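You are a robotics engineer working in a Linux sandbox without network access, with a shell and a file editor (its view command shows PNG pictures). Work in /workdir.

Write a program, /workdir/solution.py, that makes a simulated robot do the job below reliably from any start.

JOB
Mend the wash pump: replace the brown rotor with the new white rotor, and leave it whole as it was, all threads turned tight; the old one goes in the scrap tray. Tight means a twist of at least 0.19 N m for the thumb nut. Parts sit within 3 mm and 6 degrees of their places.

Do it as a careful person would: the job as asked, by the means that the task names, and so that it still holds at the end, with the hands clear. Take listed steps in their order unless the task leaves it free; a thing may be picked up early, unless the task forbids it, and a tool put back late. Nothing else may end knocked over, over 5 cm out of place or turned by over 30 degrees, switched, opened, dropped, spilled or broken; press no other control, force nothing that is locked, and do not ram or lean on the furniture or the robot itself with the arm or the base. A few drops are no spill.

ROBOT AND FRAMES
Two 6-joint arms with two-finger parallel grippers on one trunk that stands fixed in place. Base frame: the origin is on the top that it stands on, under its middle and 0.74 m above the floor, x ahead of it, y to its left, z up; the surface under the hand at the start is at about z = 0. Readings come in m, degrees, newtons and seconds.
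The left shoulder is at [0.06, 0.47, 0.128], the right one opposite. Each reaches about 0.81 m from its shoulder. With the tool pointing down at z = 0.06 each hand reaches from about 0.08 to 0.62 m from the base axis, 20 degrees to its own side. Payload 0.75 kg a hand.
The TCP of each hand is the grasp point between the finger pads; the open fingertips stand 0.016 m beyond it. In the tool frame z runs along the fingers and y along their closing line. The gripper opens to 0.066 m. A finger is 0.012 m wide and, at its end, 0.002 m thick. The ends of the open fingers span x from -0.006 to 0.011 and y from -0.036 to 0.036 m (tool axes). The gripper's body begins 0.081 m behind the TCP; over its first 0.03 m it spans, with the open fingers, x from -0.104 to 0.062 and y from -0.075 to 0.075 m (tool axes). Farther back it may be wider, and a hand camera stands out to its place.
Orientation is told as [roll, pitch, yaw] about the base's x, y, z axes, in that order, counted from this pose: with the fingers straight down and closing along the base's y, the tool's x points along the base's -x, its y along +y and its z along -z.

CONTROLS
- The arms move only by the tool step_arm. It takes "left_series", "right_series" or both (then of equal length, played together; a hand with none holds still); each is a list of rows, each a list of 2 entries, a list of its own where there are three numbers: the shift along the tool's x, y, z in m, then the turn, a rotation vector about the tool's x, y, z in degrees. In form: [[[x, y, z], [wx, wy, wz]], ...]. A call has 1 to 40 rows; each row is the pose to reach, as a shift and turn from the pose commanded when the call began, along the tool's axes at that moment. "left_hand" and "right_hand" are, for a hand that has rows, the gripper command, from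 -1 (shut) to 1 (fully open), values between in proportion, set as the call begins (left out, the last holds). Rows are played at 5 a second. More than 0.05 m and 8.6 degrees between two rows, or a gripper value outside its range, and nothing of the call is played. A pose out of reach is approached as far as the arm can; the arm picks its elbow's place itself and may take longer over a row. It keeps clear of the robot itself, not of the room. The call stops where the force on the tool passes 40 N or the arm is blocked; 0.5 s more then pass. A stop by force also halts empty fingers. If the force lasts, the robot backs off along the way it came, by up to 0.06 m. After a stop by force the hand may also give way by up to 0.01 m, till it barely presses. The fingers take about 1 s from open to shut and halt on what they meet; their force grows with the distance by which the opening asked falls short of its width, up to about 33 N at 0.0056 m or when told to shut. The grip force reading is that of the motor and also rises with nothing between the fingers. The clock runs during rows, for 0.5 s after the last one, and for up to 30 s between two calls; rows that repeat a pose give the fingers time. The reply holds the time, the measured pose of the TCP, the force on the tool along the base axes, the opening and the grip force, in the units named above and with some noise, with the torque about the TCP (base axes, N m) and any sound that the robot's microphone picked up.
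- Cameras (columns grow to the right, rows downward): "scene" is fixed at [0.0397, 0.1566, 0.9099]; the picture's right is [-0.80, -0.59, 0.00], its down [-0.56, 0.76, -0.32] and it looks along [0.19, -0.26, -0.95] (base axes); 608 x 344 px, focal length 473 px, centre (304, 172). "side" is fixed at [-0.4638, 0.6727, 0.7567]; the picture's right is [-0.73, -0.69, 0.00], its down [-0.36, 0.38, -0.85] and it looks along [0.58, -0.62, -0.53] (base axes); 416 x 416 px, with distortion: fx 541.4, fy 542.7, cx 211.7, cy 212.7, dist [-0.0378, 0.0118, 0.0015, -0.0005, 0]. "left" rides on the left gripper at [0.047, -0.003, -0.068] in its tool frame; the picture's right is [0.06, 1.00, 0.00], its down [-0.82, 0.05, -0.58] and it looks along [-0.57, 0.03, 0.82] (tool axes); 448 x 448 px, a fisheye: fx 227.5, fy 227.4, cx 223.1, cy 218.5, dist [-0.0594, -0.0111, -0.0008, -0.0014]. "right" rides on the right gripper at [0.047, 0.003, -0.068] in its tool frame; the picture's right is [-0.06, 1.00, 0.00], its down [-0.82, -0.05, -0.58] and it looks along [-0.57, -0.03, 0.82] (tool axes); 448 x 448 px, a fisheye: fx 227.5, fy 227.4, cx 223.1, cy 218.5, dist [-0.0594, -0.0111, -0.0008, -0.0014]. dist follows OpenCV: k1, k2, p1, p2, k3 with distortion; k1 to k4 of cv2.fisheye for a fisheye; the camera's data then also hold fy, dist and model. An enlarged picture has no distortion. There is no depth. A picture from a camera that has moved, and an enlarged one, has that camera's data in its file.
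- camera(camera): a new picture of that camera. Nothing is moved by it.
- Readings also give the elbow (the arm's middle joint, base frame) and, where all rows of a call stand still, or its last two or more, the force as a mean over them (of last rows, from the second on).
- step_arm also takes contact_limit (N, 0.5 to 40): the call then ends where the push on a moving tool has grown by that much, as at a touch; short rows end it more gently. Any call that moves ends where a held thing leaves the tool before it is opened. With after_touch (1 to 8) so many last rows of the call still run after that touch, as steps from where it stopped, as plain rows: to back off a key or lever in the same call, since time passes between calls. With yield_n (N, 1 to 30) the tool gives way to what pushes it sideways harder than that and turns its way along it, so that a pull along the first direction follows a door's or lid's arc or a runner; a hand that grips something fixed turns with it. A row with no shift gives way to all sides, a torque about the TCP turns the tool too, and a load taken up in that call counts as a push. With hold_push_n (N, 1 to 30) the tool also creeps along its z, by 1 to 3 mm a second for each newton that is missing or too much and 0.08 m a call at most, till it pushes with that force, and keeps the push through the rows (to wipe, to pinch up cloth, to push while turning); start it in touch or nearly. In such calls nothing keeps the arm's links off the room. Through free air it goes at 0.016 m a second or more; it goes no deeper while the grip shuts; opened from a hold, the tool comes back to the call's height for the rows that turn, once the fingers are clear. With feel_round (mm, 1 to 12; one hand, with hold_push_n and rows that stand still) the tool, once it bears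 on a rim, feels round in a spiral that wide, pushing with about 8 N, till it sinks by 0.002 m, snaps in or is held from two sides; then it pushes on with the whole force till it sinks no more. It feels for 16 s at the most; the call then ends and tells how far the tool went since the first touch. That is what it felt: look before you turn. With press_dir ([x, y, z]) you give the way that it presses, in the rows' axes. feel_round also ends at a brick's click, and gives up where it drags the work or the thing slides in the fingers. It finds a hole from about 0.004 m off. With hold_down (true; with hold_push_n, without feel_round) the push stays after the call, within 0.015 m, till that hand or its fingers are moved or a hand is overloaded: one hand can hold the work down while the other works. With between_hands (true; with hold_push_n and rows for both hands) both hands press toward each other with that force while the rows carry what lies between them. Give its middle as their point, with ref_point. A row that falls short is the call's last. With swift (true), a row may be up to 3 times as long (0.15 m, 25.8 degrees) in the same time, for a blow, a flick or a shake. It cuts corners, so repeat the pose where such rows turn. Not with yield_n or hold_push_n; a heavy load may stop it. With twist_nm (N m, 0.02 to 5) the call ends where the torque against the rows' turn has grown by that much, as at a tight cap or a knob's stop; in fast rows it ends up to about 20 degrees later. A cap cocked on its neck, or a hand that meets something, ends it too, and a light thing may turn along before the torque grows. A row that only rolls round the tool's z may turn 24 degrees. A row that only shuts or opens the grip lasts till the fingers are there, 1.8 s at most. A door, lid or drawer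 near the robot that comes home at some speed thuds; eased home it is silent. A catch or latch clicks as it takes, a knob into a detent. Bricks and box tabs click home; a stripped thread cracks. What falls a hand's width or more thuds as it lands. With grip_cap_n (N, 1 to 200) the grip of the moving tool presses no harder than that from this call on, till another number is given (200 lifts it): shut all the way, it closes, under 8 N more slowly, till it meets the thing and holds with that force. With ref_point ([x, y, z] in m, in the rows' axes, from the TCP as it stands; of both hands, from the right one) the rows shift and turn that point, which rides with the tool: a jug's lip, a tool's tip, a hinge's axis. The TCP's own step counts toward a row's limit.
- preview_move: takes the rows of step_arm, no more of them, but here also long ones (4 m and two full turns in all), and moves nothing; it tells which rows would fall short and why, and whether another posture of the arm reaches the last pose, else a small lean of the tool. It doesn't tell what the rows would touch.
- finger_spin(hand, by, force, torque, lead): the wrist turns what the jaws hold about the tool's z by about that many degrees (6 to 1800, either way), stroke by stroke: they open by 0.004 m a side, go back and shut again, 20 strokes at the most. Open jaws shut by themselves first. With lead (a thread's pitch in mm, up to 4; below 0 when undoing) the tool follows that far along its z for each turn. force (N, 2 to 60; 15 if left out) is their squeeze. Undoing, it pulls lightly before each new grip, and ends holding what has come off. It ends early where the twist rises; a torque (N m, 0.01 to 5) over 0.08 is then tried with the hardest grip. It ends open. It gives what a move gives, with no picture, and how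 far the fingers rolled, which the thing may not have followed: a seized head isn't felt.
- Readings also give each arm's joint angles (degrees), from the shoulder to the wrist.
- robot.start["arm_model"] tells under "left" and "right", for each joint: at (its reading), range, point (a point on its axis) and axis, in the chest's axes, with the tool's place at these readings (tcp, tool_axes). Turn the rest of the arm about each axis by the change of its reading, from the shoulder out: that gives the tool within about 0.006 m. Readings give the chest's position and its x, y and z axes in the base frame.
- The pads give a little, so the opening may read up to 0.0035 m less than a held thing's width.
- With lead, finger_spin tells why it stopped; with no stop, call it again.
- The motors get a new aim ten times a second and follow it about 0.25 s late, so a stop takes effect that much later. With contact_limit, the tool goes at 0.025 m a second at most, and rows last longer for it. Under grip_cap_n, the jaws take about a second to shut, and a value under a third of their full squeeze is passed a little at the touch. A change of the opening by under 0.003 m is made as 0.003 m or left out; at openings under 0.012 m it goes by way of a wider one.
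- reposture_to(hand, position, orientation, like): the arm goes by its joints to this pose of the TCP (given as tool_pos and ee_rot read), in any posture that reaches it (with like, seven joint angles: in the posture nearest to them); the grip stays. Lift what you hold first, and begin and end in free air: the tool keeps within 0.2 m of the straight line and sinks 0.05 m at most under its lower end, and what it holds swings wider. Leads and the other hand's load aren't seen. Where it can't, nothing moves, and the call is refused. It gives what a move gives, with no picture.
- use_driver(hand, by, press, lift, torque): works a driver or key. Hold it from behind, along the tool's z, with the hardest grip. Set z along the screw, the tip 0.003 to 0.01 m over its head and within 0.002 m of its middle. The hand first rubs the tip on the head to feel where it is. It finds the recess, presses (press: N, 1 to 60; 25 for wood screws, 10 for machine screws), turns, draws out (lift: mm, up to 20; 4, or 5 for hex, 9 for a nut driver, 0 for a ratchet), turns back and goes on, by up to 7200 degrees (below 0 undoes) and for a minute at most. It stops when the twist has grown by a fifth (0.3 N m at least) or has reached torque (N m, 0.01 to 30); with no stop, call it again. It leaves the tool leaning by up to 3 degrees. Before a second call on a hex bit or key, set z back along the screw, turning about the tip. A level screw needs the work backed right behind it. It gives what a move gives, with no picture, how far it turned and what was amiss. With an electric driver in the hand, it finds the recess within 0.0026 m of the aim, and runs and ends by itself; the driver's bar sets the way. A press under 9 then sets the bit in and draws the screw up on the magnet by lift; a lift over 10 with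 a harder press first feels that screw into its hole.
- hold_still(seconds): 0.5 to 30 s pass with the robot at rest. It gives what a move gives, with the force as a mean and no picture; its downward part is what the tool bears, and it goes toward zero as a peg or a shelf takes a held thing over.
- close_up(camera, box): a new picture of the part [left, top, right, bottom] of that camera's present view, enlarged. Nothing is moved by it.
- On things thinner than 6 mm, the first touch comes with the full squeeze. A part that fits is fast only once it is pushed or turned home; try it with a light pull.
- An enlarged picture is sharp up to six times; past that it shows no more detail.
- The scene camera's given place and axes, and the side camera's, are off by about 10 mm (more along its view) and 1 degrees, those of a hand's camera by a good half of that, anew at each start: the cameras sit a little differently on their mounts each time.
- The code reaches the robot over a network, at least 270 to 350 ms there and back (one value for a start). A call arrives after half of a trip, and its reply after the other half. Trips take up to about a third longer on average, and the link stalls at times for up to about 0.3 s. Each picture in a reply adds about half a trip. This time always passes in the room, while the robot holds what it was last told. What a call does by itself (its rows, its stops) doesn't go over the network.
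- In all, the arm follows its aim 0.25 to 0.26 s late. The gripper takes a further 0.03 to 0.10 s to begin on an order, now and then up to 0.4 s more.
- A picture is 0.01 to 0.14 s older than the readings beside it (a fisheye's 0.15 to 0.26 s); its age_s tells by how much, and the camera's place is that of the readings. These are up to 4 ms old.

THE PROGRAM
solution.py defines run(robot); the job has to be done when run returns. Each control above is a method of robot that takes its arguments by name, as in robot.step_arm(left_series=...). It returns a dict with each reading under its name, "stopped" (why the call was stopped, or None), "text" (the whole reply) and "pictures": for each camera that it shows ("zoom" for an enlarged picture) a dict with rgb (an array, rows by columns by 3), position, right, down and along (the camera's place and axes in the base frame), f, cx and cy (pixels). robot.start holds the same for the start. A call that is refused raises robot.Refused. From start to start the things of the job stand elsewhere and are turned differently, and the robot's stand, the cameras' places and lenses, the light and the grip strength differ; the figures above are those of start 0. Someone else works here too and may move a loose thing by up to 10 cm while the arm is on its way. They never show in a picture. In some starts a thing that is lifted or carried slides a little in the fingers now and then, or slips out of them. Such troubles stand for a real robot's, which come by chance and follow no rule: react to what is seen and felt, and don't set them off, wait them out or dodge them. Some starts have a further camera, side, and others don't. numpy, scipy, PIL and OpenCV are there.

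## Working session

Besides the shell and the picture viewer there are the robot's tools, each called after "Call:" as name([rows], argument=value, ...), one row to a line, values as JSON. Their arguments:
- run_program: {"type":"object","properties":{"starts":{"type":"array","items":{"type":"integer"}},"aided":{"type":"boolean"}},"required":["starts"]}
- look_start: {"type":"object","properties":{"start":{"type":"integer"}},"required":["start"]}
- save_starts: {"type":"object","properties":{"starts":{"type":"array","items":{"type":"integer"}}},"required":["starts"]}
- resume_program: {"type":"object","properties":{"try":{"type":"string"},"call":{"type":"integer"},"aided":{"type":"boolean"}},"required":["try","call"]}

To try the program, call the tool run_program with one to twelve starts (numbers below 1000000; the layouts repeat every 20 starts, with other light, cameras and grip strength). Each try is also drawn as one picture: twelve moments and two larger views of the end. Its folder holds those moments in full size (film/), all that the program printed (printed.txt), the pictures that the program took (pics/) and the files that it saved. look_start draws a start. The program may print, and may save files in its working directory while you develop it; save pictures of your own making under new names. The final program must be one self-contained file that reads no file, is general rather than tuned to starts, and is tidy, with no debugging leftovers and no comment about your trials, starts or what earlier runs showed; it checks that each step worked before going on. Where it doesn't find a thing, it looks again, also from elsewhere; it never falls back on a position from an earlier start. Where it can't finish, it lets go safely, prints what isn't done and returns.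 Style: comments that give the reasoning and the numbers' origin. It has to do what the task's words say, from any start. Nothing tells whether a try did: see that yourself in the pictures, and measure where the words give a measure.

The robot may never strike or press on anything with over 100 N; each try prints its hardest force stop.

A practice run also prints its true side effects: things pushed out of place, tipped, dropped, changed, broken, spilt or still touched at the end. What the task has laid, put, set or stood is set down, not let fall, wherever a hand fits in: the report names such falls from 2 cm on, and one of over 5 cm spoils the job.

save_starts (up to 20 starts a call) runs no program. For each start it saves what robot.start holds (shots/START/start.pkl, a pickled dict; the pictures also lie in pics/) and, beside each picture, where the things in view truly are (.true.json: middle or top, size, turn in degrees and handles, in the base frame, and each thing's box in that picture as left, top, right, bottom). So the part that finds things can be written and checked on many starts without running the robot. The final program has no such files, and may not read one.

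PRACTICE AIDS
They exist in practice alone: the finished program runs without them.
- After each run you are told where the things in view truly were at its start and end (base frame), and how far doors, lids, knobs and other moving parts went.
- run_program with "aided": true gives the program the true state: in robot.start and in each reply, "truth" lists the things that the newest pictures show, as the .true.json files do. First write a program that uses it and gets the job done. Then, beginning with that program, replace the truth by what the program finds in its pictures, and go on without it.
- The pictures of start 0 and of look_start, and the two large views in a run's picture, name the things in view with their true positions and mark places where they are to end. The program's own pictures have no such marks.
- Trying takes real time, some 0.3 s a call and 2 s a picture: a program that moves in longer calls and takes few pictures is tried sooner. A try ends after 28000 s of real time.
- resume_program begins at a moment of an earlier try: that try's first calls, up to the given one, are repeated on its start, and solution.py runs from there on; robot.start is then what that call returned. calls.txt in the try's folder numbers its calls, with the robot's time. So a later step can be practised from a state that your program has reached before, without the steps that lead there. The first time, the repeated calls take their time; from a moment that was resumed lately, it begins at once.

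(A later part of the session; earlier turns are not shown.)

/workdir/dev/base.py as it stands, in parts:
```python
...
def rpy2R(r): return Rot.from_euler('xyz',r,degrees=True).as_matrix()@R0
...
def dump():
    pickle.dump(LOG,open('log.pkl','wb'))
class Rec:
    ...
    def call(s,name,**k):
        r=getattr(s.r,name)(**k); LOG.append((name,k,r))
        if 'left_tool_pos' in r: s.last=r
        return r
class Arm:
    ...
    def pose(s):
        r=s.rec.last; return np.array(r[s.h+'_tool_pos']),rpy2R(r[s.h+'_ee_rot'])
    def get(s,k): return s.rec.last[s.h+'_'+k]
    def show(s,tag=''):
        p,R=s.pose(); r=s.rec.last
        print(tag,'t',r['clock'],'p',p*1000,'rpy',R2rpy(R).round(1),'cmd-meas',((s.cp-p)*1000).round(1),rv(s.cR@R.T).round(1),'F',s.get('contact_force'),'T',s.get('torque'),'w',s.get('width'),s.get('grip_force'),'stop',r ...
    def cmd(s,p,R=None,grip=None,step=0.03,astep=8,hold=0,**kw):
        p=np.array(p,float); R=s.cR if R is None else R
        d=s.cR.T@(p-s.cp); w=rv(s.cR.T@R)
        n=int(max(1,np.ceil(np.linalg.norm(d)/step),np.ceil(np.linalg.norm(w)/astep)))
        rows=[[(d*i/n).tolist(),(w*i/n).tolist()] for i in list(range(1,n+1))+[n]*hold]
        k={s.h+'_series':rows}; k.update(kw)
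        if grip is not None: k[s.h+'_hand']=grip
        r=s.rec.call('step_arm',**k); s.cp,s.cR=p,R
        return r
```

```bash
cd /workdir; cat runs/003_start4/printed.txt | cut -c1-330; ls runs/003_start4 runs/003_start4/pics; python3 -c "
import cv2,glob,numpy as np
fs=sorted(glob.glob('runs/003_start4/pics/*.png'))[4:];print(fs)
I=[cv2.imread(f) for f in fs]
cv2.imwrite('pics/z.png',np.vstack([np.hstack(I[0:4]),np.hstack(I[4:8])]))"
```

```text
 t 2.3 p [ 302.7 -299.1  279.4] rpy [-0.4  0.8  0.3] cmd-meas [-2.7 -0.9  0.6] [-0.6 -0.1  0.1] F [3.5, 2.6, 3.4] T [0.05, -0.06, -0.09] w 0.0659 0.1 stop None
clock: 2.3
left_tool_pos: [0.2835, 0.2126, 0.2997]
left_ee_rot: [0.8, 0.7, -0.1]
left_contact_force: [-0.3, 0.5, -1.3]
left_torque: [0.01, 0.01, 0.02]
left_width: 0.0659
left_grip_force: 0.1
left_joint angles: [49.0, -1.2, 0.0, 77.7, 0.0, 104.7, 48.9]
left_elbow: [0.0949, 0.4299, 0.4289]
right_tool_pos: [0.3027, -0.2991, 0.2794]
right_ee_rot: [-0.4, 0.8, 0.3]
right_contact_force: [3.5, 2.6, 3.4]
right_torque: [0.05, -0.06, -0.09]
right_width: 0.0659
right_grip_force: 0.1
right_joint angles: [35.1, -10.6, 0.0, 91.9, 0.1, 99.6, 34.8]
right_elbow: [0.0631, -0.468, 0.4341]
right joints allow a turn about the tool's z of: [140.0, -210.0]
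chest position: [0.0, -0.0, 0.128]
chest axes: [[1.0, 0.0, 0.0], [0.0, 1.0, 0.0], [0.0, 0.0, 1.0]]
dict_keys(['stopped', 'text', 'clock', 'left_tool_pos', 'left_ee_rot', 'left_contact_force', 'left_torque', 'left_width', 'left_grip_force', 'left_joint angles', 'left_elbow', 'right_tool_pos', 'right_ee_rot', 'right_contact_force', 'right_torque', 'right_width', 'right_grip_force', 'right_joint angles', 'right_elbow', "right jo
 t 4.5 p [271.2  82.3 220.4] rpy [0.6 0.3 0. ] cmd-meas [-1.2 -2.3 -0.4] [-0.6 -0.3  0. ] F [-2.9, 6.3, -3.1] T [0.09, -0.02, -0.09] w 0.0659 0.1 stop None
 t 6.3 p [271.6  81.1 220.4] rpy [0.5 0.3 0.1] cmd-meas [-1.6 -1.1 -0.4] [-0.5 -0.3 -0.1] F [-3.4, 6.7, -1.5] T [-0.01, 0.07, -0.08] w 0.0659 0.1 stop None
[124, 20, 324, 220] {'position': array([0.225 , 0.0775, 0.289 ]), 'right': array([-0.0606,  0.9981,  0.0099]), 'down': array([0.8187, 0.044 , 0.5725]), 'along': array([ 0.5711,  0.0429, -0.8198]), 'f': 272.7, 'cx': 221.0, 'cy': 445.9, 'age_s': 0.248} 1.20 times; it has an f, cx and cy of its own
[124, 70, 324, 270] {'position': array([0.225 , 0.0774, 0.2891]), 'right': array([-0.0606,  0.9981,  0.0098]), 'down': array([0.8187, 0.044 , 0.5726]), 'along': array([ 0.5712,  0.0428, -0.8197]), 'f': 370.4, 'cx': 221.3, 'cy': 344.0, 'age_s': 0.238} 1.63 times; it has an f, cx and cy of its own
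[174, 70, 274, 170] {'position': array([0.2249, 0.0774, 0.2891]), 'right': array([-0.0605,  0.9981,  0.0096]), 'down': array([0.8186, 0.0441, 0.5727]), 'along': array([ 0.5713,  0.0426, -0.8197]), 'f': 743.2, 'cx': 219.9, 'cy': 609.1, 'age_s': 0.235} 3.27 times; it has an f, cx and cy of its own
[174, 174, 274, 274] {'position': array([0.2249, 0.0773, 0.2891]), 'right': array([-0.0605,  0.9981,  0.0095]), 'down': array([0.8185, 0.0441, 0.5728]), 'along': array([ 0.5713,  0.0425, -0.8196]), 'f': 975.1, 'cx': 219.9, 'cy': 198.3, 'age_s': 0.225} 4.29 times; it has an f, cx and cy of its own
 t 10.4 p [272.7  78.5 154.5] rpy [-0.2 -0.1  0. ] cmd-meas [-2.7  1.5 -4.5] [0.2 0.1 0. ] F [0.3, -0.1, 2.3] T [0.03, 0.07, -0.03] w 0.0659 0.0 stop None
[124, 70, 324, 270] {'position': array([0.2254, 0.0759, 0.2221]), 'right': array([-0.0598,  0.9982, -0.0018]), 'down': array([0.8148, 0.0499, 0.5776]), 'along': array([ 0.5766,  0.033 , -0.8163]), 'f': 370.4, 'cx': 221.3, 'cy': 344.0, 'age_s': 0.228} 1.63 times; it has an f, cx and cy of its own
[74, 74, 374, 374] {'position': array([0.2254, 0.076 , 0.222 ]), 'right': array([-0.0597,  0.9982, -0.0016]), 'down': array([0.8149, 0.0497, 0.5775]), 'along': array([ 0.5765,  0.0332, -0.8164]), 'f': 193.5, 'cx': 221.2, 'cy': 208.7, 'age_s': 0.228} 0.85 times; it has an f, cx and cy of its own
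ax0 1 t 13.1 p [272.4  78.9 153.1] rpy [-0.1 -0.1 -0. ] cmd-meas [-1.4  1.1 -3.1] [0.1 0.1 0. ] F [-0.1, 0.2, 1.3] T [0.02, 0.03, -0.01] w 0.0659 0.1 stop None
ax0 1 t 14.1 p [272.4  78.8 152.9] rpy [-0.1 -0.1 -0. ] cmd-meas [-0.4  1.2 -2.9] [0.1 0.1 0. ] F [-0.9, -0.8, 2.8] T [0.07, 0.07, 0.04] w 0.0659 0.1 stop None
ax0 1 t 15.2 p [272.4  78.9 152.6] rpy [-0.1 -0.1 -0. ] cmd-meas [ 0.6  1.1 -2.6] [0.1 0.1 0. ] F [-2.0, 1.6, 1.4] T [-0.06, 0.03, 0.04] w 0.0659 0.0 stop None
ax0 1 t 16.3 p [272.6  78.9 151.2] rpy [0.1 0.  0. ] cmd-meas [ 1.4  1.1 -1.2] [-0.1  0.   0. ] F [-2.2, 3.1, -0.1] T [-0.08, 0.0, 0.03] w 0.0659 0.1 stop None
ax0 1 t 17.3 p [272.7  78.9 150.8] rpy [0.1 0.  0. ] cmd-meas [ 2.3  1.1 -0.8] [-0.1  0.   0. ] F [-2.2, 2.7, -1.0] T [-0.04, 0.01, 0.11] w 0.0659 0.1 stop None
ax0 1 t 18.4 p [273.6  80.  150.4] rpy [ 0.3  0.1 -0.1] cmd-meas [ 2.4  0.  -0.4] [-0.3 -0.1  0.1] F [-3.4, 5.6, -1.7] T [-0.09, 0.04, 0.1] w 0.0659 0.0 stop None
ax0 -1 t 19.5 p [273.9  80.1 150.4] rpy [0.3 0.1 0. ] cmd-meas [ 1.1 -0.1 -0.4] [-0.3 -0.1  0. ] F [-0.9, 1.0, 0.2] T [-0.01, 0.03, 0.01] w 0.0659 0.2 stop None
ax0 -1 t 20.6 p [274.   80.1 150.4] rpy [0.3 0.1 0. ] cmd-meas [ 0.  -0.1 -0.4] [-0.3 -0.1  0. ] F [-0.3, 0.9, -0.5] T [0.01, 0.04, 0.03] w 0.0659 0.0 stop None
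ax0 -1 t 21.6 p [274.   80.1 150.4] rpy [0.3 0.1 0. ] cmd-meas [-1.  -0.1 -0.4] [-0.3 -0.1  0. ] F [0.7, -0.3, -0.5] T [0.01, 0.06, -0.05] w 0.0659 0.1 stop None
ax0 -1 t 22.7 p [274.   80.  150.3] rpy [0.3 0.1 0. ] cmd-meas [-2.   0.  -0.3] [-0.3 -0.1  0. ] F [2.1, -2.9, 2.1] T [0.06, 0.09, -0.03] w 0.0659 0.0 stop None
ax0 -1 t 23.8 p [274.   80.  150.1] rpy [0.3 0.1 0. ] cmd-meas [-3.   0.  -0.1] [-0.3 -0.1  0. ] F [2.3, -3.2, 1.4] T [0.05, 0.08, -0.03] w 0.0659 0.2 stop None
ax0 -1 t 24.9 p [273.8  80.2 149.6] rpy [0.3 0.1 0.1] cmd-meas [-3.8 -0.2  0.4] [-0.3 -0.1 -0.1] F [2.0, -4.2, 1.5] T [0.07, 0.07, -0.1] w 0.0659 0.1 stop None
ax0 -1 t 25.9 p [272.9  79.6 149.5] rpy [0.3 0.1 0.1] cmd-meas [-3.9  0.4  0.5] [-0.3 -0.1 -0.1] F [1.8, -3.7, 1.5] T [-0.02, 0.05, -0.05] w 0.0659 0.2 stop None
ax0 -1 t 27.0 p [272.8  79.6 149.4] rpy [0.4 0.1 0.1] cmd-meas [-4.8  0.4  0.6] [-0.4 -0.1 -0.1] F [1.9, -4.1, 1.2] T [0.01, 0.05, -0.04] w 0.0659 0.1 stop None
ax0 -1 t 28.0 p [270.5  79.1 148.8] rpy [0.5 0.2 0.1] cmd-meas [-3.5  0.9  1.2] [-0.5 -0.2 -0.1] F [2.7, -4.5, 1.4] T [0.08, 0.09, -0.06] w 0.0659 0.0 stop None
ax0 -1 t 29.1 p [269.5  78.8 148.2] rpy [0.5 0.2 0.1] cmd-meas [-3.5  1.2  1.8] [-0.5 -0.2 -0.1] F [3.5, -4.8, 1.6] T [0.03, 0.06, -0.02] w 0.0659 0.0 stop None
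ax0 -1 t 30.1 p [268.2  78.6 148. ] rpy [0.6 0.2 0.1] cmd-meas [-3.2  1.4  2. ] [-0.6 -0.2 -0.1] F [4.3, -4.4, 2.1] T [0.02, 0.08, -0.07] w 0.0659 0.1 stop None
ax0 -1 t 31.1 p [267.8  79.5 147. ] rpy [0.7 0.3 0.1] cmd-meas [-3.8  0.5  3. ] [-0.7 -0.3 -0.1] F [4.2, -5.9, 1.1] T [0.05, 0.03, -0.09] w 0.0659 0.1 stop None
ax0 1 t 32.2 p [267.8  79.5 146.6] rpy [0.7 0.3 0.1] cmd-meas [-2.8  0.5  3.4] [-0.7 -0.3 -0.1] F [2.8, -5.7, 0.6] T [0.03, 0.06, -0.01] w 0.0659 0.0 stop None
ax0 1 t 33.3 p [267.7  79.5 146.5] rpy [0.7 0.3 0.1] cmd-meas [-1.7  0.5  3.5] [-0.7 -0.3 -0.1] F [3.0, -5.8, 0.3] T [0.07, 0.04, -0.04] w 0.0659 0.1 stop None
ax0 1 t 34.6 p [267.6  79.6 146.5] rpy [0.7 0.3 0. ] cmd-meas [-0.6  0.4  3.5] [-0.7 -0.3  0. ] F [0.9, -1.5, -0.4] T [0.02, 0.05, 0.0] w 0.0659 0.0 stop None
ax0 1 t 35.6 p [267.6  79.6 146.5] rpy [0.7 0.3 0. ] cmd-meas [0.4 0.4 3.5] [-0.7 -0.3  0. ] F [0.7, -1.0, 0.3] T [0.05, 0.05, 0.02] w 0.0659 0.0 stop None
ax0 1 t 36.7 p [267.6  79.6 146.6] rpy [0.7 0.3 0. ] cmd-meas [1.4 0.4 3.4] [-0.7 -0.3  0. ] F [0.8, -1.3, -0.7] T [0.03, 0.01, 0.08] w 0.0659 0.0 stop None
ax0 1 t 37.7 p [267.7  79.6 146.7] rpy [0.7 0.3 0. ] cmd-meas [2.3 0.4 3.3] [-0.7 -0.3  0. ] F [-3.1, 3.6, -2.5] T [-0.08, -0.03, 0.04] w 0.0659 0.2 stop None
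ax1 1 t 38.8 p [268.1  79.8 146.5] rpy [0.7 0.3 0. ] cmd-meas [1.9 1.2 3.5] [-0.7 -0.3  0. ] F [0.9, -2.2, 0.4] T [0.03, 0.03, 0.07] w 0.0659 0.0 stop None
ax1 1 t 39.8 p [268.1  79.8 146.4] rpy [0.7 0.3 0. ] cmd-meas [1.9 2.2 3.6] [-0.7 -0.3  0. ] F [2.3, -5.8, 1.4] T [0.08, 0.02, 0.07] w 0.0659 0.0 stop None
ax1 1 t 40.8 p [268.1  80.  146.3] rpy [0.7 0.3 0. ] cmd-meas [1.9 3.  3.7] [-0.7 -0.3  0. ] F [3.4, -5.3, 1.0] T [0.06, 0.05, 0.06] w 0.0659 0.0 stop None
ax1 1 t 41.9 p [267.9  80.9 144.9] rpy [ 0.8  0.4 -0.1] cmd-meas [2.1 3.1 5.1] [-0.8 -0.4  0.1] F [3.8, -6.4, 2.0] T [0.08, 0.04, 0.11] w 0.0659 0.2 stop None
ax1 1 t 43.0 p [267.9  81.8 144.5] rpy [ 1.   0.4 -0.1] cmd-meas [2.1 3.2 5.5] [-1.  -0.4  0.1] F [3.0, -7.7, 0.5] T [0.03, 0.04, 0.07] w 0.0659 0.0 stop None
ax1 1 t 44.0 p [267.4  82.9 144.8] rpy [ 1.   0.4 -0.1] cmd-meas [2.6 3.1 5.2] [-1.  -0.4  0.1] F [2.1, -7.0, 1.5] T [0.06, 0.02, 0.1] w 0.0659 0.0 stop None
ax1 -1 t 45.0 p [267.4  83.  144.8] rpy [1.  0.4 0. ] cmd-meas [2.6 2.  5.2] [-1.  -0.4  0. ] F [2.6, -4.2, 0.8] T [0.07, 0.02, 0.05] w 0.0659 0.0 stop None
ax1 -1 t 46.1 p [267.4  83.1 144.8] rpy [1.  0.4 0. ] cmd-meas [2.6 0.9 5.2] [-1.  -0.4  0. ] F [2.0, -5.6, -0.2] T [0.06, 0.05, 0.07] w 0.0659 0.0 stop None
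ax1 -1 t 47.2 p [267.5  83.2 144.9] rpy [0.9 0.4 0. ] cmd-meas [ 2.5 -0.2  5.1] [-0.9 -0.4  0. ] F [0.8, -1.7, -0.7] T [0.02, 0.04, 0.05] w 0.0659 0.1 stop None
ax1 -1 t 48.3 p [267.6  83.1 145.3] rpy [0.9 0.4 0. ] cmd-meas [ 2.4 -1.1  4.7] [-0.9 -0.4  0. ] F [-2.6, 3.4, -2.3] T [-0.06, -0.08, 0.03] w 0.0659 0.1 stop None
ax1 -1 t 49.3 p [267.8  83.1 145.5] rpy [0.9 0.4 0. ] cmd-meas [ 2.2 -2.1  4.5] [-0.9 -0.4  0. ] F [-3.3, 3.5, -2.5] T [-0.06, 0.01, 0.03] w 0.0659 0.2 stop None
ax1 -1 t 50.4 p [268.6  81.7 147.5] rpy [0.6 0.2 0. ] cmd-meas [ 1.4 -1.7  2.5] [-0.6 -0.2  0. ] F [-2.4, 4.7, -1.5] T [-0.03, -0.06, 0.08] w 0.0659 0.1 stop None
ax1 -1 t 51.5 p [268.8  81.6 147.8] rpy [0.6 0.2 0. ] cmd-meas [ 1.2 -2.6  2.2] [-0.6 -0.2  0. ] F [-4.0, 5.3, -2.5] T [-0.09, -0.03, 0.03] w 0.0659 0.1 stop None
ax1 -1 t 52.5 p [269.2  80.7 149.6] rpy [ 0.4  0.1 -0. ] cmd-meas [ 0.8 -2.7  0.4] [-0.4 -0.1  0. ] F [-2.8, 6.0, -2.0] T [-0.1, -0.01, -0.06] w 0.0659 0.0 stop None
ax1 -1 t 53.7 p [269.6  79.9 149.1] rpy [ 0.5  0.2 -0. ] cmd-meas [ 0.4 -2.9  0.9] [-0.5 -0.2  0. ] F [-3.4, 5.5, -2.6] T [-0.06, -0.03, -0.03] w 0.0659 0.0 stop None
ax1 -1 t 54.7 p [270.   79.1 149.3] rpy [0.5 0.1 0. ] cmd-meas [ 0.  -3.1  0.7] [-0.5 -0.1  0. ] F [-3.6, 6.7, -1.2] T [-0.08, -0.04, -0.05] w 0.0659 0.2 stop None
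ax1 -1 t 55.8 p [270.7  77.4 149.8] rpy [ 0.4  0.1 -0. ] cmd-meas [-0.7 -2.4  0.2] [-0.4 -0.1  0. ] F [-4.9, 6.7, -1.3] T [-0.09, -0.04, -0.06] w 0.0659 0.0 stop None
ax1 -1 t 56.9 p [270.8  77.1 150. ] rpy [ 0.4  0.1 -0. ] cmd-meas [-0.8 -3.1  0. ] [-0.4 -0.1  0. ] F [-3.1, 6.2, -1.2] T [-0.09, -0.02, -0.1] w 0.0659 0.0 stop None
ax1 1 t 57.9 p [270.8  77.  150.1] rpy [ 0.4  0.1 -0. ] cmd-meas [-0.8 -2.  -0.1] [-0.4 -0.1  0. ] F [-3.0, 6.3, -0.6] T [-0.07, -0.04, -0.03] w 0.0659 0.1 stop None
ax1 1 t 59.0 p [270.8  77.  150.2] rpy [ 0.4  0.1 -0. ] cmd-meas [-0.8 -1.  -0.2] [-0.4 -0.1  0. ] F [-1.5, 4.5, -1.1] T [-0.05, -0.03, -0.03] w 0.0659 0.0 stop None
ax1 1 t 60.0 p [271.1  77.  150.3] rpy [ 0.4  0.1 -0. ] cmd-meas [-1.1  0.  -0.3] [-0.4 -0.1  0. ] F [0.1, 0.1, 1.3] T [0.05, 0.03, -0.04] w 0.0659 0.0 stop None
ax1 1 t 61.0 p [271.1  76.6 149.6] rpy [0.2 0.  0. ] cmd-meas [-1.1  1.4  0.4] [-0.2  0.   0. ] F [1.0, -3.1, 1.2] T [0.08, 0.05, 0.01] w 0.0659 0.1 stop None
ax1 1 t 62.2 p [270.8  76.9 149.1] rpy [ 0.4  0.1 -0. ] cmd-meas [-0.8  2.1  0.9] [-0.4 -0.1  0. ] F [3.0, -4.0, 2.4] T [0.03, 0.0, -0.02] w 0.0659 0.1 stop None
ax1 1 t 63.2 p [270.2  78.1 147.3] rpy [0.6 0.2 0. ] cmd-meas [-0.2  1.9  2.7] [-0.6 -0.2  0. ] F [2.7, -5.4, 0.9] T [0.06, 0.04, 0.01] w 0.0659 0.1 stop None
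ax2 1 t 64.2 p [270.1  78.4 147.3] rpy [0.7 0.3 0. ] cmd-meas [-0.1  1.6  3.7] [-0.7 -0.3  0. ] F [0.3, -1.4, -0.2] T [-0.05, -0.05, 0.03] w 0.0659 0.0 stop None
ax2 1 t 65.4 p [270.   78.9 147.4] rpy [0.8 0.3 0. ] cmd-meas [0.  1.1 4.6] [-0.8 -0.3  0. ] F [0.6, -2.4, -1.0] T [-0.09, -0.03, 0.01] w 0.0659 0.1 stop None
ax2 1 t 66.5 p [269.6  79.7 147.7] rpy [1.  0.4 0. ] cmd-meas [0.4 0.3 5.3] [-1.  -0.4  0. ] F [0.6, 0.8, -2.1] T [-0.08, -0.04, -0.07] w 0.0659 0.0 stop None
ax2 1 t 67.5 p [269.7  79.6 147.9] rpy [1.  0.4 0. ] cmd-meas [0.3 0.4 6.1] [-1.  -0.4  0. ] F [-0.3, -1.9, -1.2] T [-0.06, -0.08, 0.05] w 0.0659 0.0 stop None
ax2 1 t 68.7 p [269.4  80.3 148.1] rpy [1.1 0.5 0. ] cmd-meas [ 0.6 -0.3  6.9] [-1.1 -0.5  0. ] F [-0.5, 0.9, -1.6] T [-0.1, -0.03, 0.01] w 0.0659 0.0 stop None
ax2 1 t 69.7 p [269.4  80.3 148.3] rpy [1.1 0.5 0. ] cmd-meas [ 0.6 -0.3  7.7] [-1.1 -0.5  0. ] F [-0.9, 0.6, -1.9] T [-0.07, -0.02, 0.0] w 0.0659 0.1 stop None
ax2 -1 t 70.8 p [269.5  80.2 148.6] rpy [1.1 0.5 0. ] cmd-meas [ 0.5 -0.2  6.4] [-1.1 -0.5  0. ] F [-0.1, 0.6, -0.6] T [-0.01, -0.02, 0.01] w 0.0659 0.0 stop None
ax2 -1 t 71.8 p [269.6  80.2 148.7] rpy [1.1 0.5 0. ] cmd-meas [ 0.4 -0.2  5.3] [-1.1 -0.5  0. ] F [0.0, -0.4, -1.0] T [0.03, 0.03, 0.04] w 0.0659 0.1 stop None
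ax2 -1 t 72.9 p [269.9  79.7 148.9] rpy [0.9 0.4 0. ] cmd-meas [0.1 0.3 4.1] [-0.9 -0.4  0. ] F [-0.6, -1.1, 0.9] T [0.05, 0.04, 0.04] w 0.0659 0.1 stop None
ax2 -1 t 74.0 p [270.2  79.  148.8] rpy [0.7 0.3 0. ] cmd-meas [-0.2  1.   3.2] [-0.7 -0.3  0. ] F [1.7, -3.6, 2.3] T [0.05, 0.04, -0.02] w 0.0659 0.2 stop None
ax2 -1 t 75.0 p [270.2  79.1 148.8] rpy [0.7 0.3 0. ] cmd-meas [-0.2  0.9  2.2] [-0.7 -0.3  0. ] F [2.0, -3.2, 0.4] T [0.09, 0.06, 0.01] w 0.0659 0.0 stop None
ax2 -1 t 76.1 p [270.5  78.6 148.7] rpy [ 0.5  0.2 -0. ] cmd-meas [-0.5  1.4  1.3] [-0.5 -0.2  0. ] F [3.0, -4.1, 1.2] T [0.08, 0.05, 0.01] w 0.0659 0.1 stop None
ax2 -1 t 77.2 p [270.7  78.3 147.9] rpy [ 0.4  0.1 -0. ] cmd-meas [-0.7  1.7  1.1] [-0.4 -0.1  0. ] F [1.4, -3.6, 1.9] T [0.11, 0.04, 0.0] w 0.0659 0.0 stop None
ax2 -1 t 78.2 p [270.8  78.1 147.8] rpy [0.3 0.1 0. ] cmd-meas [-0.8  1.9  0.2] [-0.3 -0.1  0. ] F [2.0, -3.9, 1.6] T [0.02, 0.05, 0.02] w 0.0659 0.0 stop None
ax2 -1 t 79.3 p [270.7  77.8 147.1] rpy [0.3 0.1 0. ] cmd-meas [-0.7  2.2 -0.1] [-0.3 -0.1  0. ] F [1.3, -3.7, 1.2] T [0.09, 0.08, -0.03] w 0.0659 0.0 stop None
ax2 -1 t 80.3 p [270.7  77.8 146.6] rpy [0.3 0.  0. ] cmd-meas [-0.7  2.2 -0.6] [-0.3  0.   0. ] F [1.6, -3.1, 1.7] T [0.04, 0.05, 0.0] w 0.0659 0.0 stop None
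ax2 -1 t 81.4 p [270.7  78.3 145.3] rpy [0.3 0.  0. ] cmd-meas [-0.7  1.7 -0.3] [-0.3  0.   0. ] F [0.5, -2.7, 1.4] T [0.08, 0.07, 0.0] w 0.0659 0.0 stop None
ax2 -1 t 82.5 p [270.3  78.8 143.2] rpy [ 0.4  0.1 -0. ] cmd-meas [-0.3  1.2  0.8] [-0.4 -0.1  0. ] F [1.6, -3.5, 1.8] T [0.06, 0.06, 0.03] w 0.0659 0.0 stop None
ax2 1 t 83.5 p [270.3  78.9 143.1] rpy [ 0.4  0.1 -0. ] cmd-meas [-0.3  1.1  1.9] [-0.4 -0.1  0. ] F [2.4, -3.2, 0.9] T [-0.02, -0.03, 0.04] w 0.0659 0.0 stop None
ax2 1 t 84.5 p [269.9  79.5 142.8] rpy [ 0.5  0.2 -0. ] cmd-meas [0.1 0.5 3.2] [-0.5 -0.2  0. ] F [0.7, -2.2, 0.0] T [-0.09, -0.02, 0.03] w 0.0659 0.1 stop None
ax2 1 t 85.6 p [269.7  80.4 143.2] rpy [0.7 0.3 0. ] cmd-meas [ 0.3 -0.4  3.8] [-0.7 -0.3  0. ] F [0.0, -0.5, -0.8] T [-0.07, -0.04, 0.02] w 0.0659 0.1 stop None
ax2 1 t 86.6 p [269.4  81.  143.2] rpy [0.9 0.4 0. ] cmd-meas [ 0.6 -1.   4.8] [-0.9 -0.4  0. ] F [-1.2, 1.0, -2.4] T [-0.08, -0.06, 0.03] w 0.0659 0.1 stop None
ax2 1 t 87.6 p [269.3  81.3 143.4] rpy [1.  0.4 0. ] cmd-meas [ 0.7 -1.3  5.6] [-1.  -0.4  0. ] F [-0.2, -0.8, -2.2] T [-0.05, -0.05, 0.04] w 0.0659 0.1 stop None
ax2 1 t 88.7 p [269.2  81.5 143.6] rpy [1.  0.4 0. ] cmd-meas [ 0.8 -1.5  6.4] [-1.  -0.4  0. ] F [-0.3, 0.0, -1.8] T [-0.06, -0.05, -0.01] w 0.0659 0.2 stop None
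runs/003_start4:
calls.txt
film
film.png
log.pkl
pics
printed.txt
solution.py

runs/003_start4/pics:
000_left.json
000_left.png
000_right.json
000_right.png
000_scene.json
000_scene.png
000_side.json
000_side.png
005_left.json
005_left.png
006_zoom.json
006_zoom.png
007_zoom.json
007_zoom.png
008_zoom.json
008_zoom.png
009_zoom.json
009_zoom.png
011_left.json
011_left.png
012_zoom.json
012_zoom.png
014_zoom.json
014_zoom.png
['runs/003_start4/pics/005_left.png', 'runs/003_start4/pics/006_zoom.png', 'runs/003_start4/pics/007_zoom.png', 'runs/003_start4/pics/008_zoom.png', 'runs/003_start4/pics/009_zoom.png', 'runs/003_start4/pics/011_left.png', 'runs/003_start4/pics/012_zoom.png', 'runs/003_start4/pics/014_zoom.png']
```

View /workdir/pics/z.png

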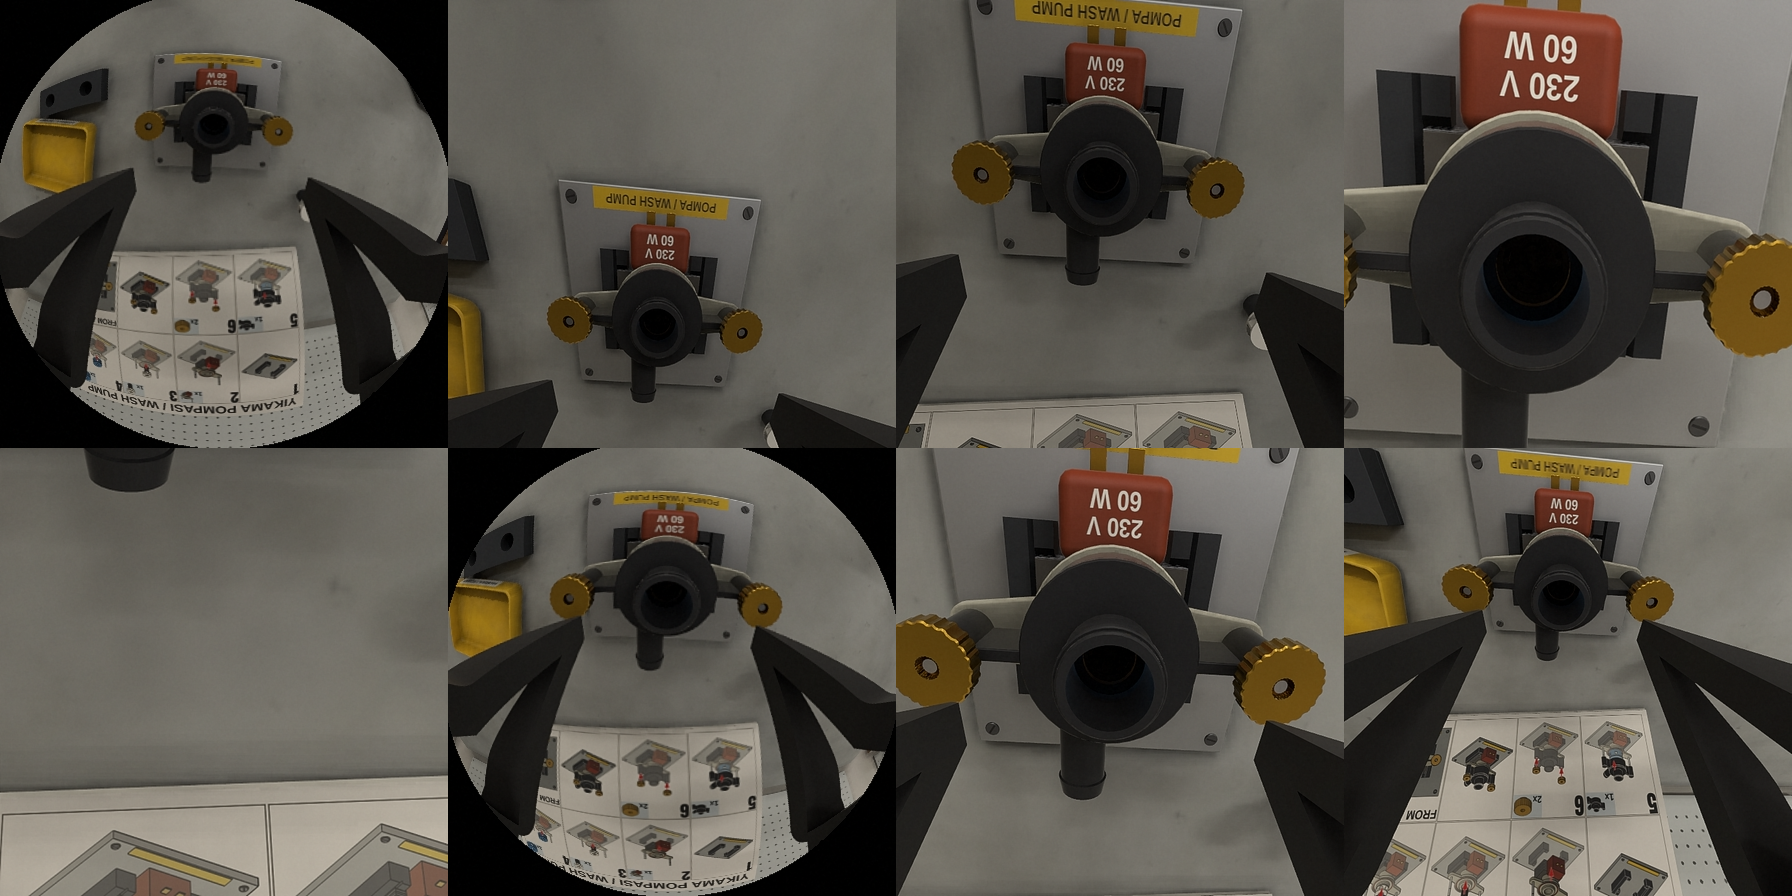

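```bash
cd /workdir; cat >> dev/base.py <<'E'
def proj(pic,P):
    P=np.atleast_2d(P)-pic['position']
    X=np.stack([P@pic['right'],P@pic['down'],P@pic['along']],1)
    if pic.get('model')=='fisheye':
        r=np.hypot(X[:,0],X[:,1])+1e-12; th=np.arctan2(r,X[:,2]); k=pic['dist']
        td=th*(1+k[0]*th**2+k[1]*th**4+k[2]*th**6+k[3]*th**8)
        x=X[:,:2]*(td/r)[:,None]
    else: x=X[:,:2]/X[:,2:]
    return x*[pic['f'],pic.get('fy',pic['f'])]+[pic['cx'],pic['cy']]
class Cam:
    def __init__(s,arm):
        s.arm=arm; st=arm.rec.r.start; s.pic=st['pictures'][arm.h]; p,R=arm.pose()
        s.t=R.T@(s.pic['position']-p); s.R=R.T@np.stack([s.pic[k] for k in('right','down','along')],1)
    def now(s):
        p,R=s.arm.pose(); d=dict(s.pic); d['position']=p+R@s.t; C=R@s.R
        d['right'],d['down'],d['along']=C.T; return d
    def zoom(s,c,rad):
        d=s.now(); u=proj(d,c)[0]; h=d['f']*rad/np.linalg.norm(c-d['position'])
        b=[int(np.clip(v,0,447)) for v in (u[0]-h,u[1]-h,u[0]+h,u[1]+h)]
        return s.arm.rec.call('close_up',camera=s.arm.h,box=b)
E
cat > dev/e2.py <<'E'
def run(robot):
    rec=Rec(robot); L=Arm(rec,'left'); Rr=Arm(rec,'right'); C=Cam(L)
    Rr.cmd([0.3,-0.35,0.28])
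    P=np.array([0.27,0.08,0])
    def view(p,rpy,zs,via=None):
        R=rpy2R(rpy)
        if via: 
            L.cmd([L.cp[0],L.cp[1],via]); L.cmd([P[0]+p[0],P[1]+p[1],via],R)
        L.cmd(P+p,R,hold=5); L.show()
        rec.call('camera',camera='left')
        for c,r in zs: C.zoom(P+c,r)
        rec.call('hold_still',seconds=0.5)
    Z=[([0,0,0.04],0.085)]
    view([0,0,0.2],[0,0,0],Z+[([-0.04,0.04,0.01],0.045),([-0.04,-0.04,0.01],0.045)])
    view([0,0.06,0.16],[0,0,0],Z)
    view([0,-0.06,0.16],[0,0,0],Z)
    view([-0.06,0,0.16],[0,0,0],Z)
    view([0.0,0.02,0.2],[0,0,-90],Z)
    view([0.03,0.0,0.2],[0,0,-170],Z)
    view([0.0,0.0,0.2],[0,0,60],Z)
    view([-0.14,0,0.06],[0,-15,0],[([0,0,0.06],0.06),([0,0.05,0.08],0.03)],via=0.2)
    view([0,0.2,0.05],[0,-15,-90],[([0,0,0.06],0.06),([0,0.05,0.08],0.03)],via=0.2)
    # white rotor
    W=np.array([0.381,0.216,0.023])-P
    view([W[0]-0.09,W[1]+0.03,0.03],[0,-15,0],[(W,0.035)],via=0.15)
    view([W[0],W[1],0.09],[0,0,0],[(W+[0,0,0.02],0.025)],via=0.15)
    # fingers
    L.cmd([0.25,0.28,0.12],rpy2R([0,0,0]))
    for g in (1,0.4,-0.2,-1):
        L.cmd(L.cp,grip=g,hold=8); L.show()
        rec.call('camera',camera='left'); rec.call('close_up',camera='left',box=[114,110,334,330])
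    # the hand seen by the other
    dump()
E
cat dev/base.py dev/e2.py > solution.py
cat > dev/mont.py <<'E'
import sys,cv2,glob,numpy as np,os
def mont(fs,out,cols=4,size=448):
    I=[]
    for f in fs:
        im=cv2.imread(f); h,w=im.shape[:2]; s=size/max(h,w); im=cv2.resize(im,None,fx=s,fy=s,interpolation=cv2.INTER_AREA if s<1 else cv2.INTER_CUBIC)
        c=np.zeros((size,size,3),np.uint8); c[:im.shape[0],:im.shape[1]]=im[:size,:size]
        cv2.putText(c,os.path.basename(f)[:-4],(3,14),0,0.5,(0,255,0),1); I.append(c)
    while len(I)%cols: I.append(I[0]*0)
    cv2.imwrite(out,np.vstack([np.hstack(I[i:i+cols]) for i in range(0,len(I),cols)]))
if __name__=='__main__':
    mont(sys.argv[3:],'/workdir/pics/m.png',int(sys.argv[1]),int(sys.argv[2]))
E
```

```text
(no output)
```

Call:
run_program(starts=[4], aided=true)

```text
start 4: the program crashed; ended at 74 s after 56 calls; force stops 2, the hardest at 58 N; side effects: none; picture: runs/004_start4/film.png
truly, at the start (base frame, m): pump motor middle [0.256, 0.08, 0.055], turned -90.0 degrees; white rotor middle [0.381, 0.216, 0.023], turned 173.0 degrees; diffuser ring middle [0.27, 0.08, 0.071], turned -90.0 degrees; pump housing middle [0.286, 0.08, 0.086], turned -90.0 degrees; thumb nut middle [0.27, 0.132, 0.097], turned -90.0 degrees; thumb nut middle [0.27, 0.028, 0.097], turned -90.0 degrees; scrap top [0.314, -0.162, 0.004], turned -104.0 degrees; scrap tray middle [0.314, -0.162, 0.015], turned -104.0 degrees; leaflet middle [0.596, 0.031, 0.133], turned -85.0 degrees
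truly, at the end (base frame, m): pump motor middle [0.256, 0.076, 0.058], turned -90.0 degrees; white rotor middle [0.381, 0.216, 0.023], turned 173.0 degrees; diffuser ring middle [0.27, 0.074, 0.073], turned -90.0 degrees; pump housing middle [0.286, 0.073, 0.089], turned -90.0 degrees; thumb nut middle [0.27, 0.124, 0.105], turned -90.0 degrees; thumb nut middle [0.27, 0.02, 0.095], turned -90.0 degrees; scrap top [0.314, -0.162, 0.004], turned -104.0 degrees; scrap tray middle [0.314, -0.162, 0.015], turned -104.0 degrees; leaflet middle [0.596, 0.031, 0.133], turned -85.0 degrees
8.4 p [268.5 100.1 200. ] rpy [  0.2   0.2 -89.7] cmd-meas [ 1.5 -0.1  0. ] [-0.2  0.2 -0.3] F [-3.7, 6.1, -2.8] T [-0.1, -0.01, 0.02] w 0.0659 0.1 stop None
 t 35.0 p [297.8  78.9 198.9] rpy [  -0.3   -0.1 -170.1] cmd-meas [2.2 1.1 1.1] [-0.3 -0.2  0.1] F [-4.3, 7.3, -2.7] T [-0.05, -0.14, 0.04] w 0.0659 0.1 stop None
 t 39.9 p [286.5  78.2 193.3] rpy [ -0.3  -0.9 125. ] cmd-meas [-16.5   1.8   6.7] [ -1.    0.3 -65. ] F [5.0, -6.5, 0.6] T [-0.09, 0.02, 0.07] w 0.0659 0.1 stop None
 t 46.6 p [296.   45.7 119.4] rpy [  0.2   2.6 122.8] cmd-meas [-166.    34.3  -59.4] [  18.7  -10.5 -121.7] F [2.0, -2.4, 3.7] T [-0.06, 0.2, -0.08] w 0.0659 0.1 stop stopped in row 7 (left hand): the force on the tool passed its limit at 55 N (the readings are from after the stop); the commanded pose is now the measured one
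 t 55.4 p [297.   40.7 118.8] rpy [  0.1   3.5 123.5] cmd-meas [-27.  239.3 -68.8] [ -7.   23.6 144.9] F [0.0, 0.3, 7.7] T [0.04, 0.24, -0.06] w 0.0659 0.1 stop None
 t 65.2 p [257.9  61.1 123.5] rpy [  19.1  -14.9 -151.9] cmd-meas [ 33.1 184.9 -93.5] [ -6.1  23.8 145.3] F [-0.6, 1.5, 1.8] T [0.04, 0.02, -0.01] w 0.0659 0.1 stop stopped in row 6 (left hand): the force on the tool passed its limit at 58 N (the readings are from after the stop); the commanded pose is now the measured one
 t 73.2 p [153.9  50.1 177.1] rpy [  19.3   -0.6 -147.5] cmd-meas [227.1 165.9 -87.1] [ -6.5  25.  145.6] F [0.0, -0.5, 3.1] T [0.07, 0.05, -0.03] w 0.0659 0.1 stop None
Traceback (most recent call last):
  File "solution.py", line 82, in run
    view([W[0],W[1],0.09],[0,0,0],[(W+[0,0,0.02],0.025)],via=0.15)
    ~~~~^^^^^^^^^^^^^^^^^^^^^^^^^^^^^^^^^^^^^^^^^^^^^^^^^^^^^^^^^^
  File "solution.py", line 67, in view
    for c,r in zs: C.zoom(P+c,r)
                   ~~~~~~^^^^^^^
  File "solution.py", line 56, in zoom
    return s.arm.rec.call('close_up',camera=s.arm.h,box=b)
           ~~~~~~~~~~~~~~^^^^^^^^^^^^^^^^^^^^^^^^^^^^^^^^^
  File "solution.py", line 16, in call
    r=getattr(s.r,name)(**k); LOG.append((name,k,r))
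Refused: the box must be [left, top, right, bottom]
```

```bash
cd /workdir; python3 - <<'E'
s=open('dev/base.py').read()
s=s.replace("r=s.rec.call('step_arm',**k); s.cp,s.cR=p,R\n","r=s.rec.call('step_arm',**k); s.cp,s.cR=p,R\n        if r['stopped']:\n            s.cp,s.cR=s.pose()\n            if 'contact_limit' not in kw: s.show(); dump(); raise SystemExit\n")
open('dev/base.py','w').write(s)
s=open('dev/e2.py').read()
s=s.replace("    view([0.0,0.0,0.2],[0,0,60],Z)\n","    L.cmd(L.cp,rpy2R([0,0,-50]))\n    view([0.0,0.0,0.2],[0,0,60],Z)\n").replace("; L.show()","")
open('dev/e2.py','w').write(s)
E
cat dev/base.py dev/e2.py > solution.py
```

```text
(no output)
```

Call:
run_program(starts=[4], aided=true)

```text
start 4: the program ran to its end; ended at 105 s after 71 calls; force stops 0; side effects: none; picture: runs/005_start4/film.png
truly, at the start (base frame, m): pump motor middle [0.256, 0.08, 0.055], turned -90.0 degrees; white rotor middle [0.381, 0.216, 0.023], turned 173.0 degrees; diffuser ring middle [0.27, 0.08, 0.071], turned -90.0 degrees; pump housing middle [0.286, 0.08, 0.086], turned -90.0 degrees; thumb nut middle [0.27, 0.132, 0.097], turned -90.0 degrees; thumb nut middle [0.27, 0.028, 0.097], turned -90.0 degrees; scrap top [0.314, -0.162, 0.004], turned -104.0 degrees; scrap tray middle [0.314, -0.162, 0.015], turned -104.0 degrees; leaflet middle [0.596, 0.031, 0.133], turned -85.0 degrees
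truly, at the end (base frame, m): pump motor middle [0.256, 0.08, 0.055], turned -90.0 degrees; white rotor middle [0.381, 0.216, 0.023], turned 173.0 degrees; pump housing middle [0.286, 0.08, 0.086], turned -90.0 degrees; thumb nut middle [0.27, 0.132, 0.097], turned -90.0 degrees; thumb nut middle [0.27, 0.028, 0.097], turned -90.0 degrees; scrap top [0.314, -0.162, 0.004], turned -104.0 degrees; scrap tray middle [0.314, -0.162, 0.015], turned -104.0 degrees; leaflet middle [0.596, 0.031, 0.133], turned -85.0 degrees
```

```bash
cd /workdir; ls runs/005_start4/pics/*.png | xargs -n1 basename | tr '\n' ' '; python3 dev/mont.py 4 448 $(ls runs/005_start4/pics/*zoom.png | head -16)
```

```text
000_left.png 000_right.png 000_scene.png 000_side.png 004_left.png 005_zoom.png 006_zoom.png 007_zoom.png 011_left.png 012_zoom.png 016_left.png 017_zoom.png 020_left.png 022_zoom.png 026_left.png 027_zoom.png 031_left.png 032_zoom.png 037_left.png 039_zoom.png 045_left.png 046_zoom.png 047_zoom.png 054_left.png 055_zoom.png 056_zoom.png 063_left.png 064_zoom.png 070_left.png 071_zoom.png 076_left.png 077_zoom.png 080_left.png 081_zoom.png 083_left.png 084_zoom.png 087_left.png 088_zoom.png 
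```

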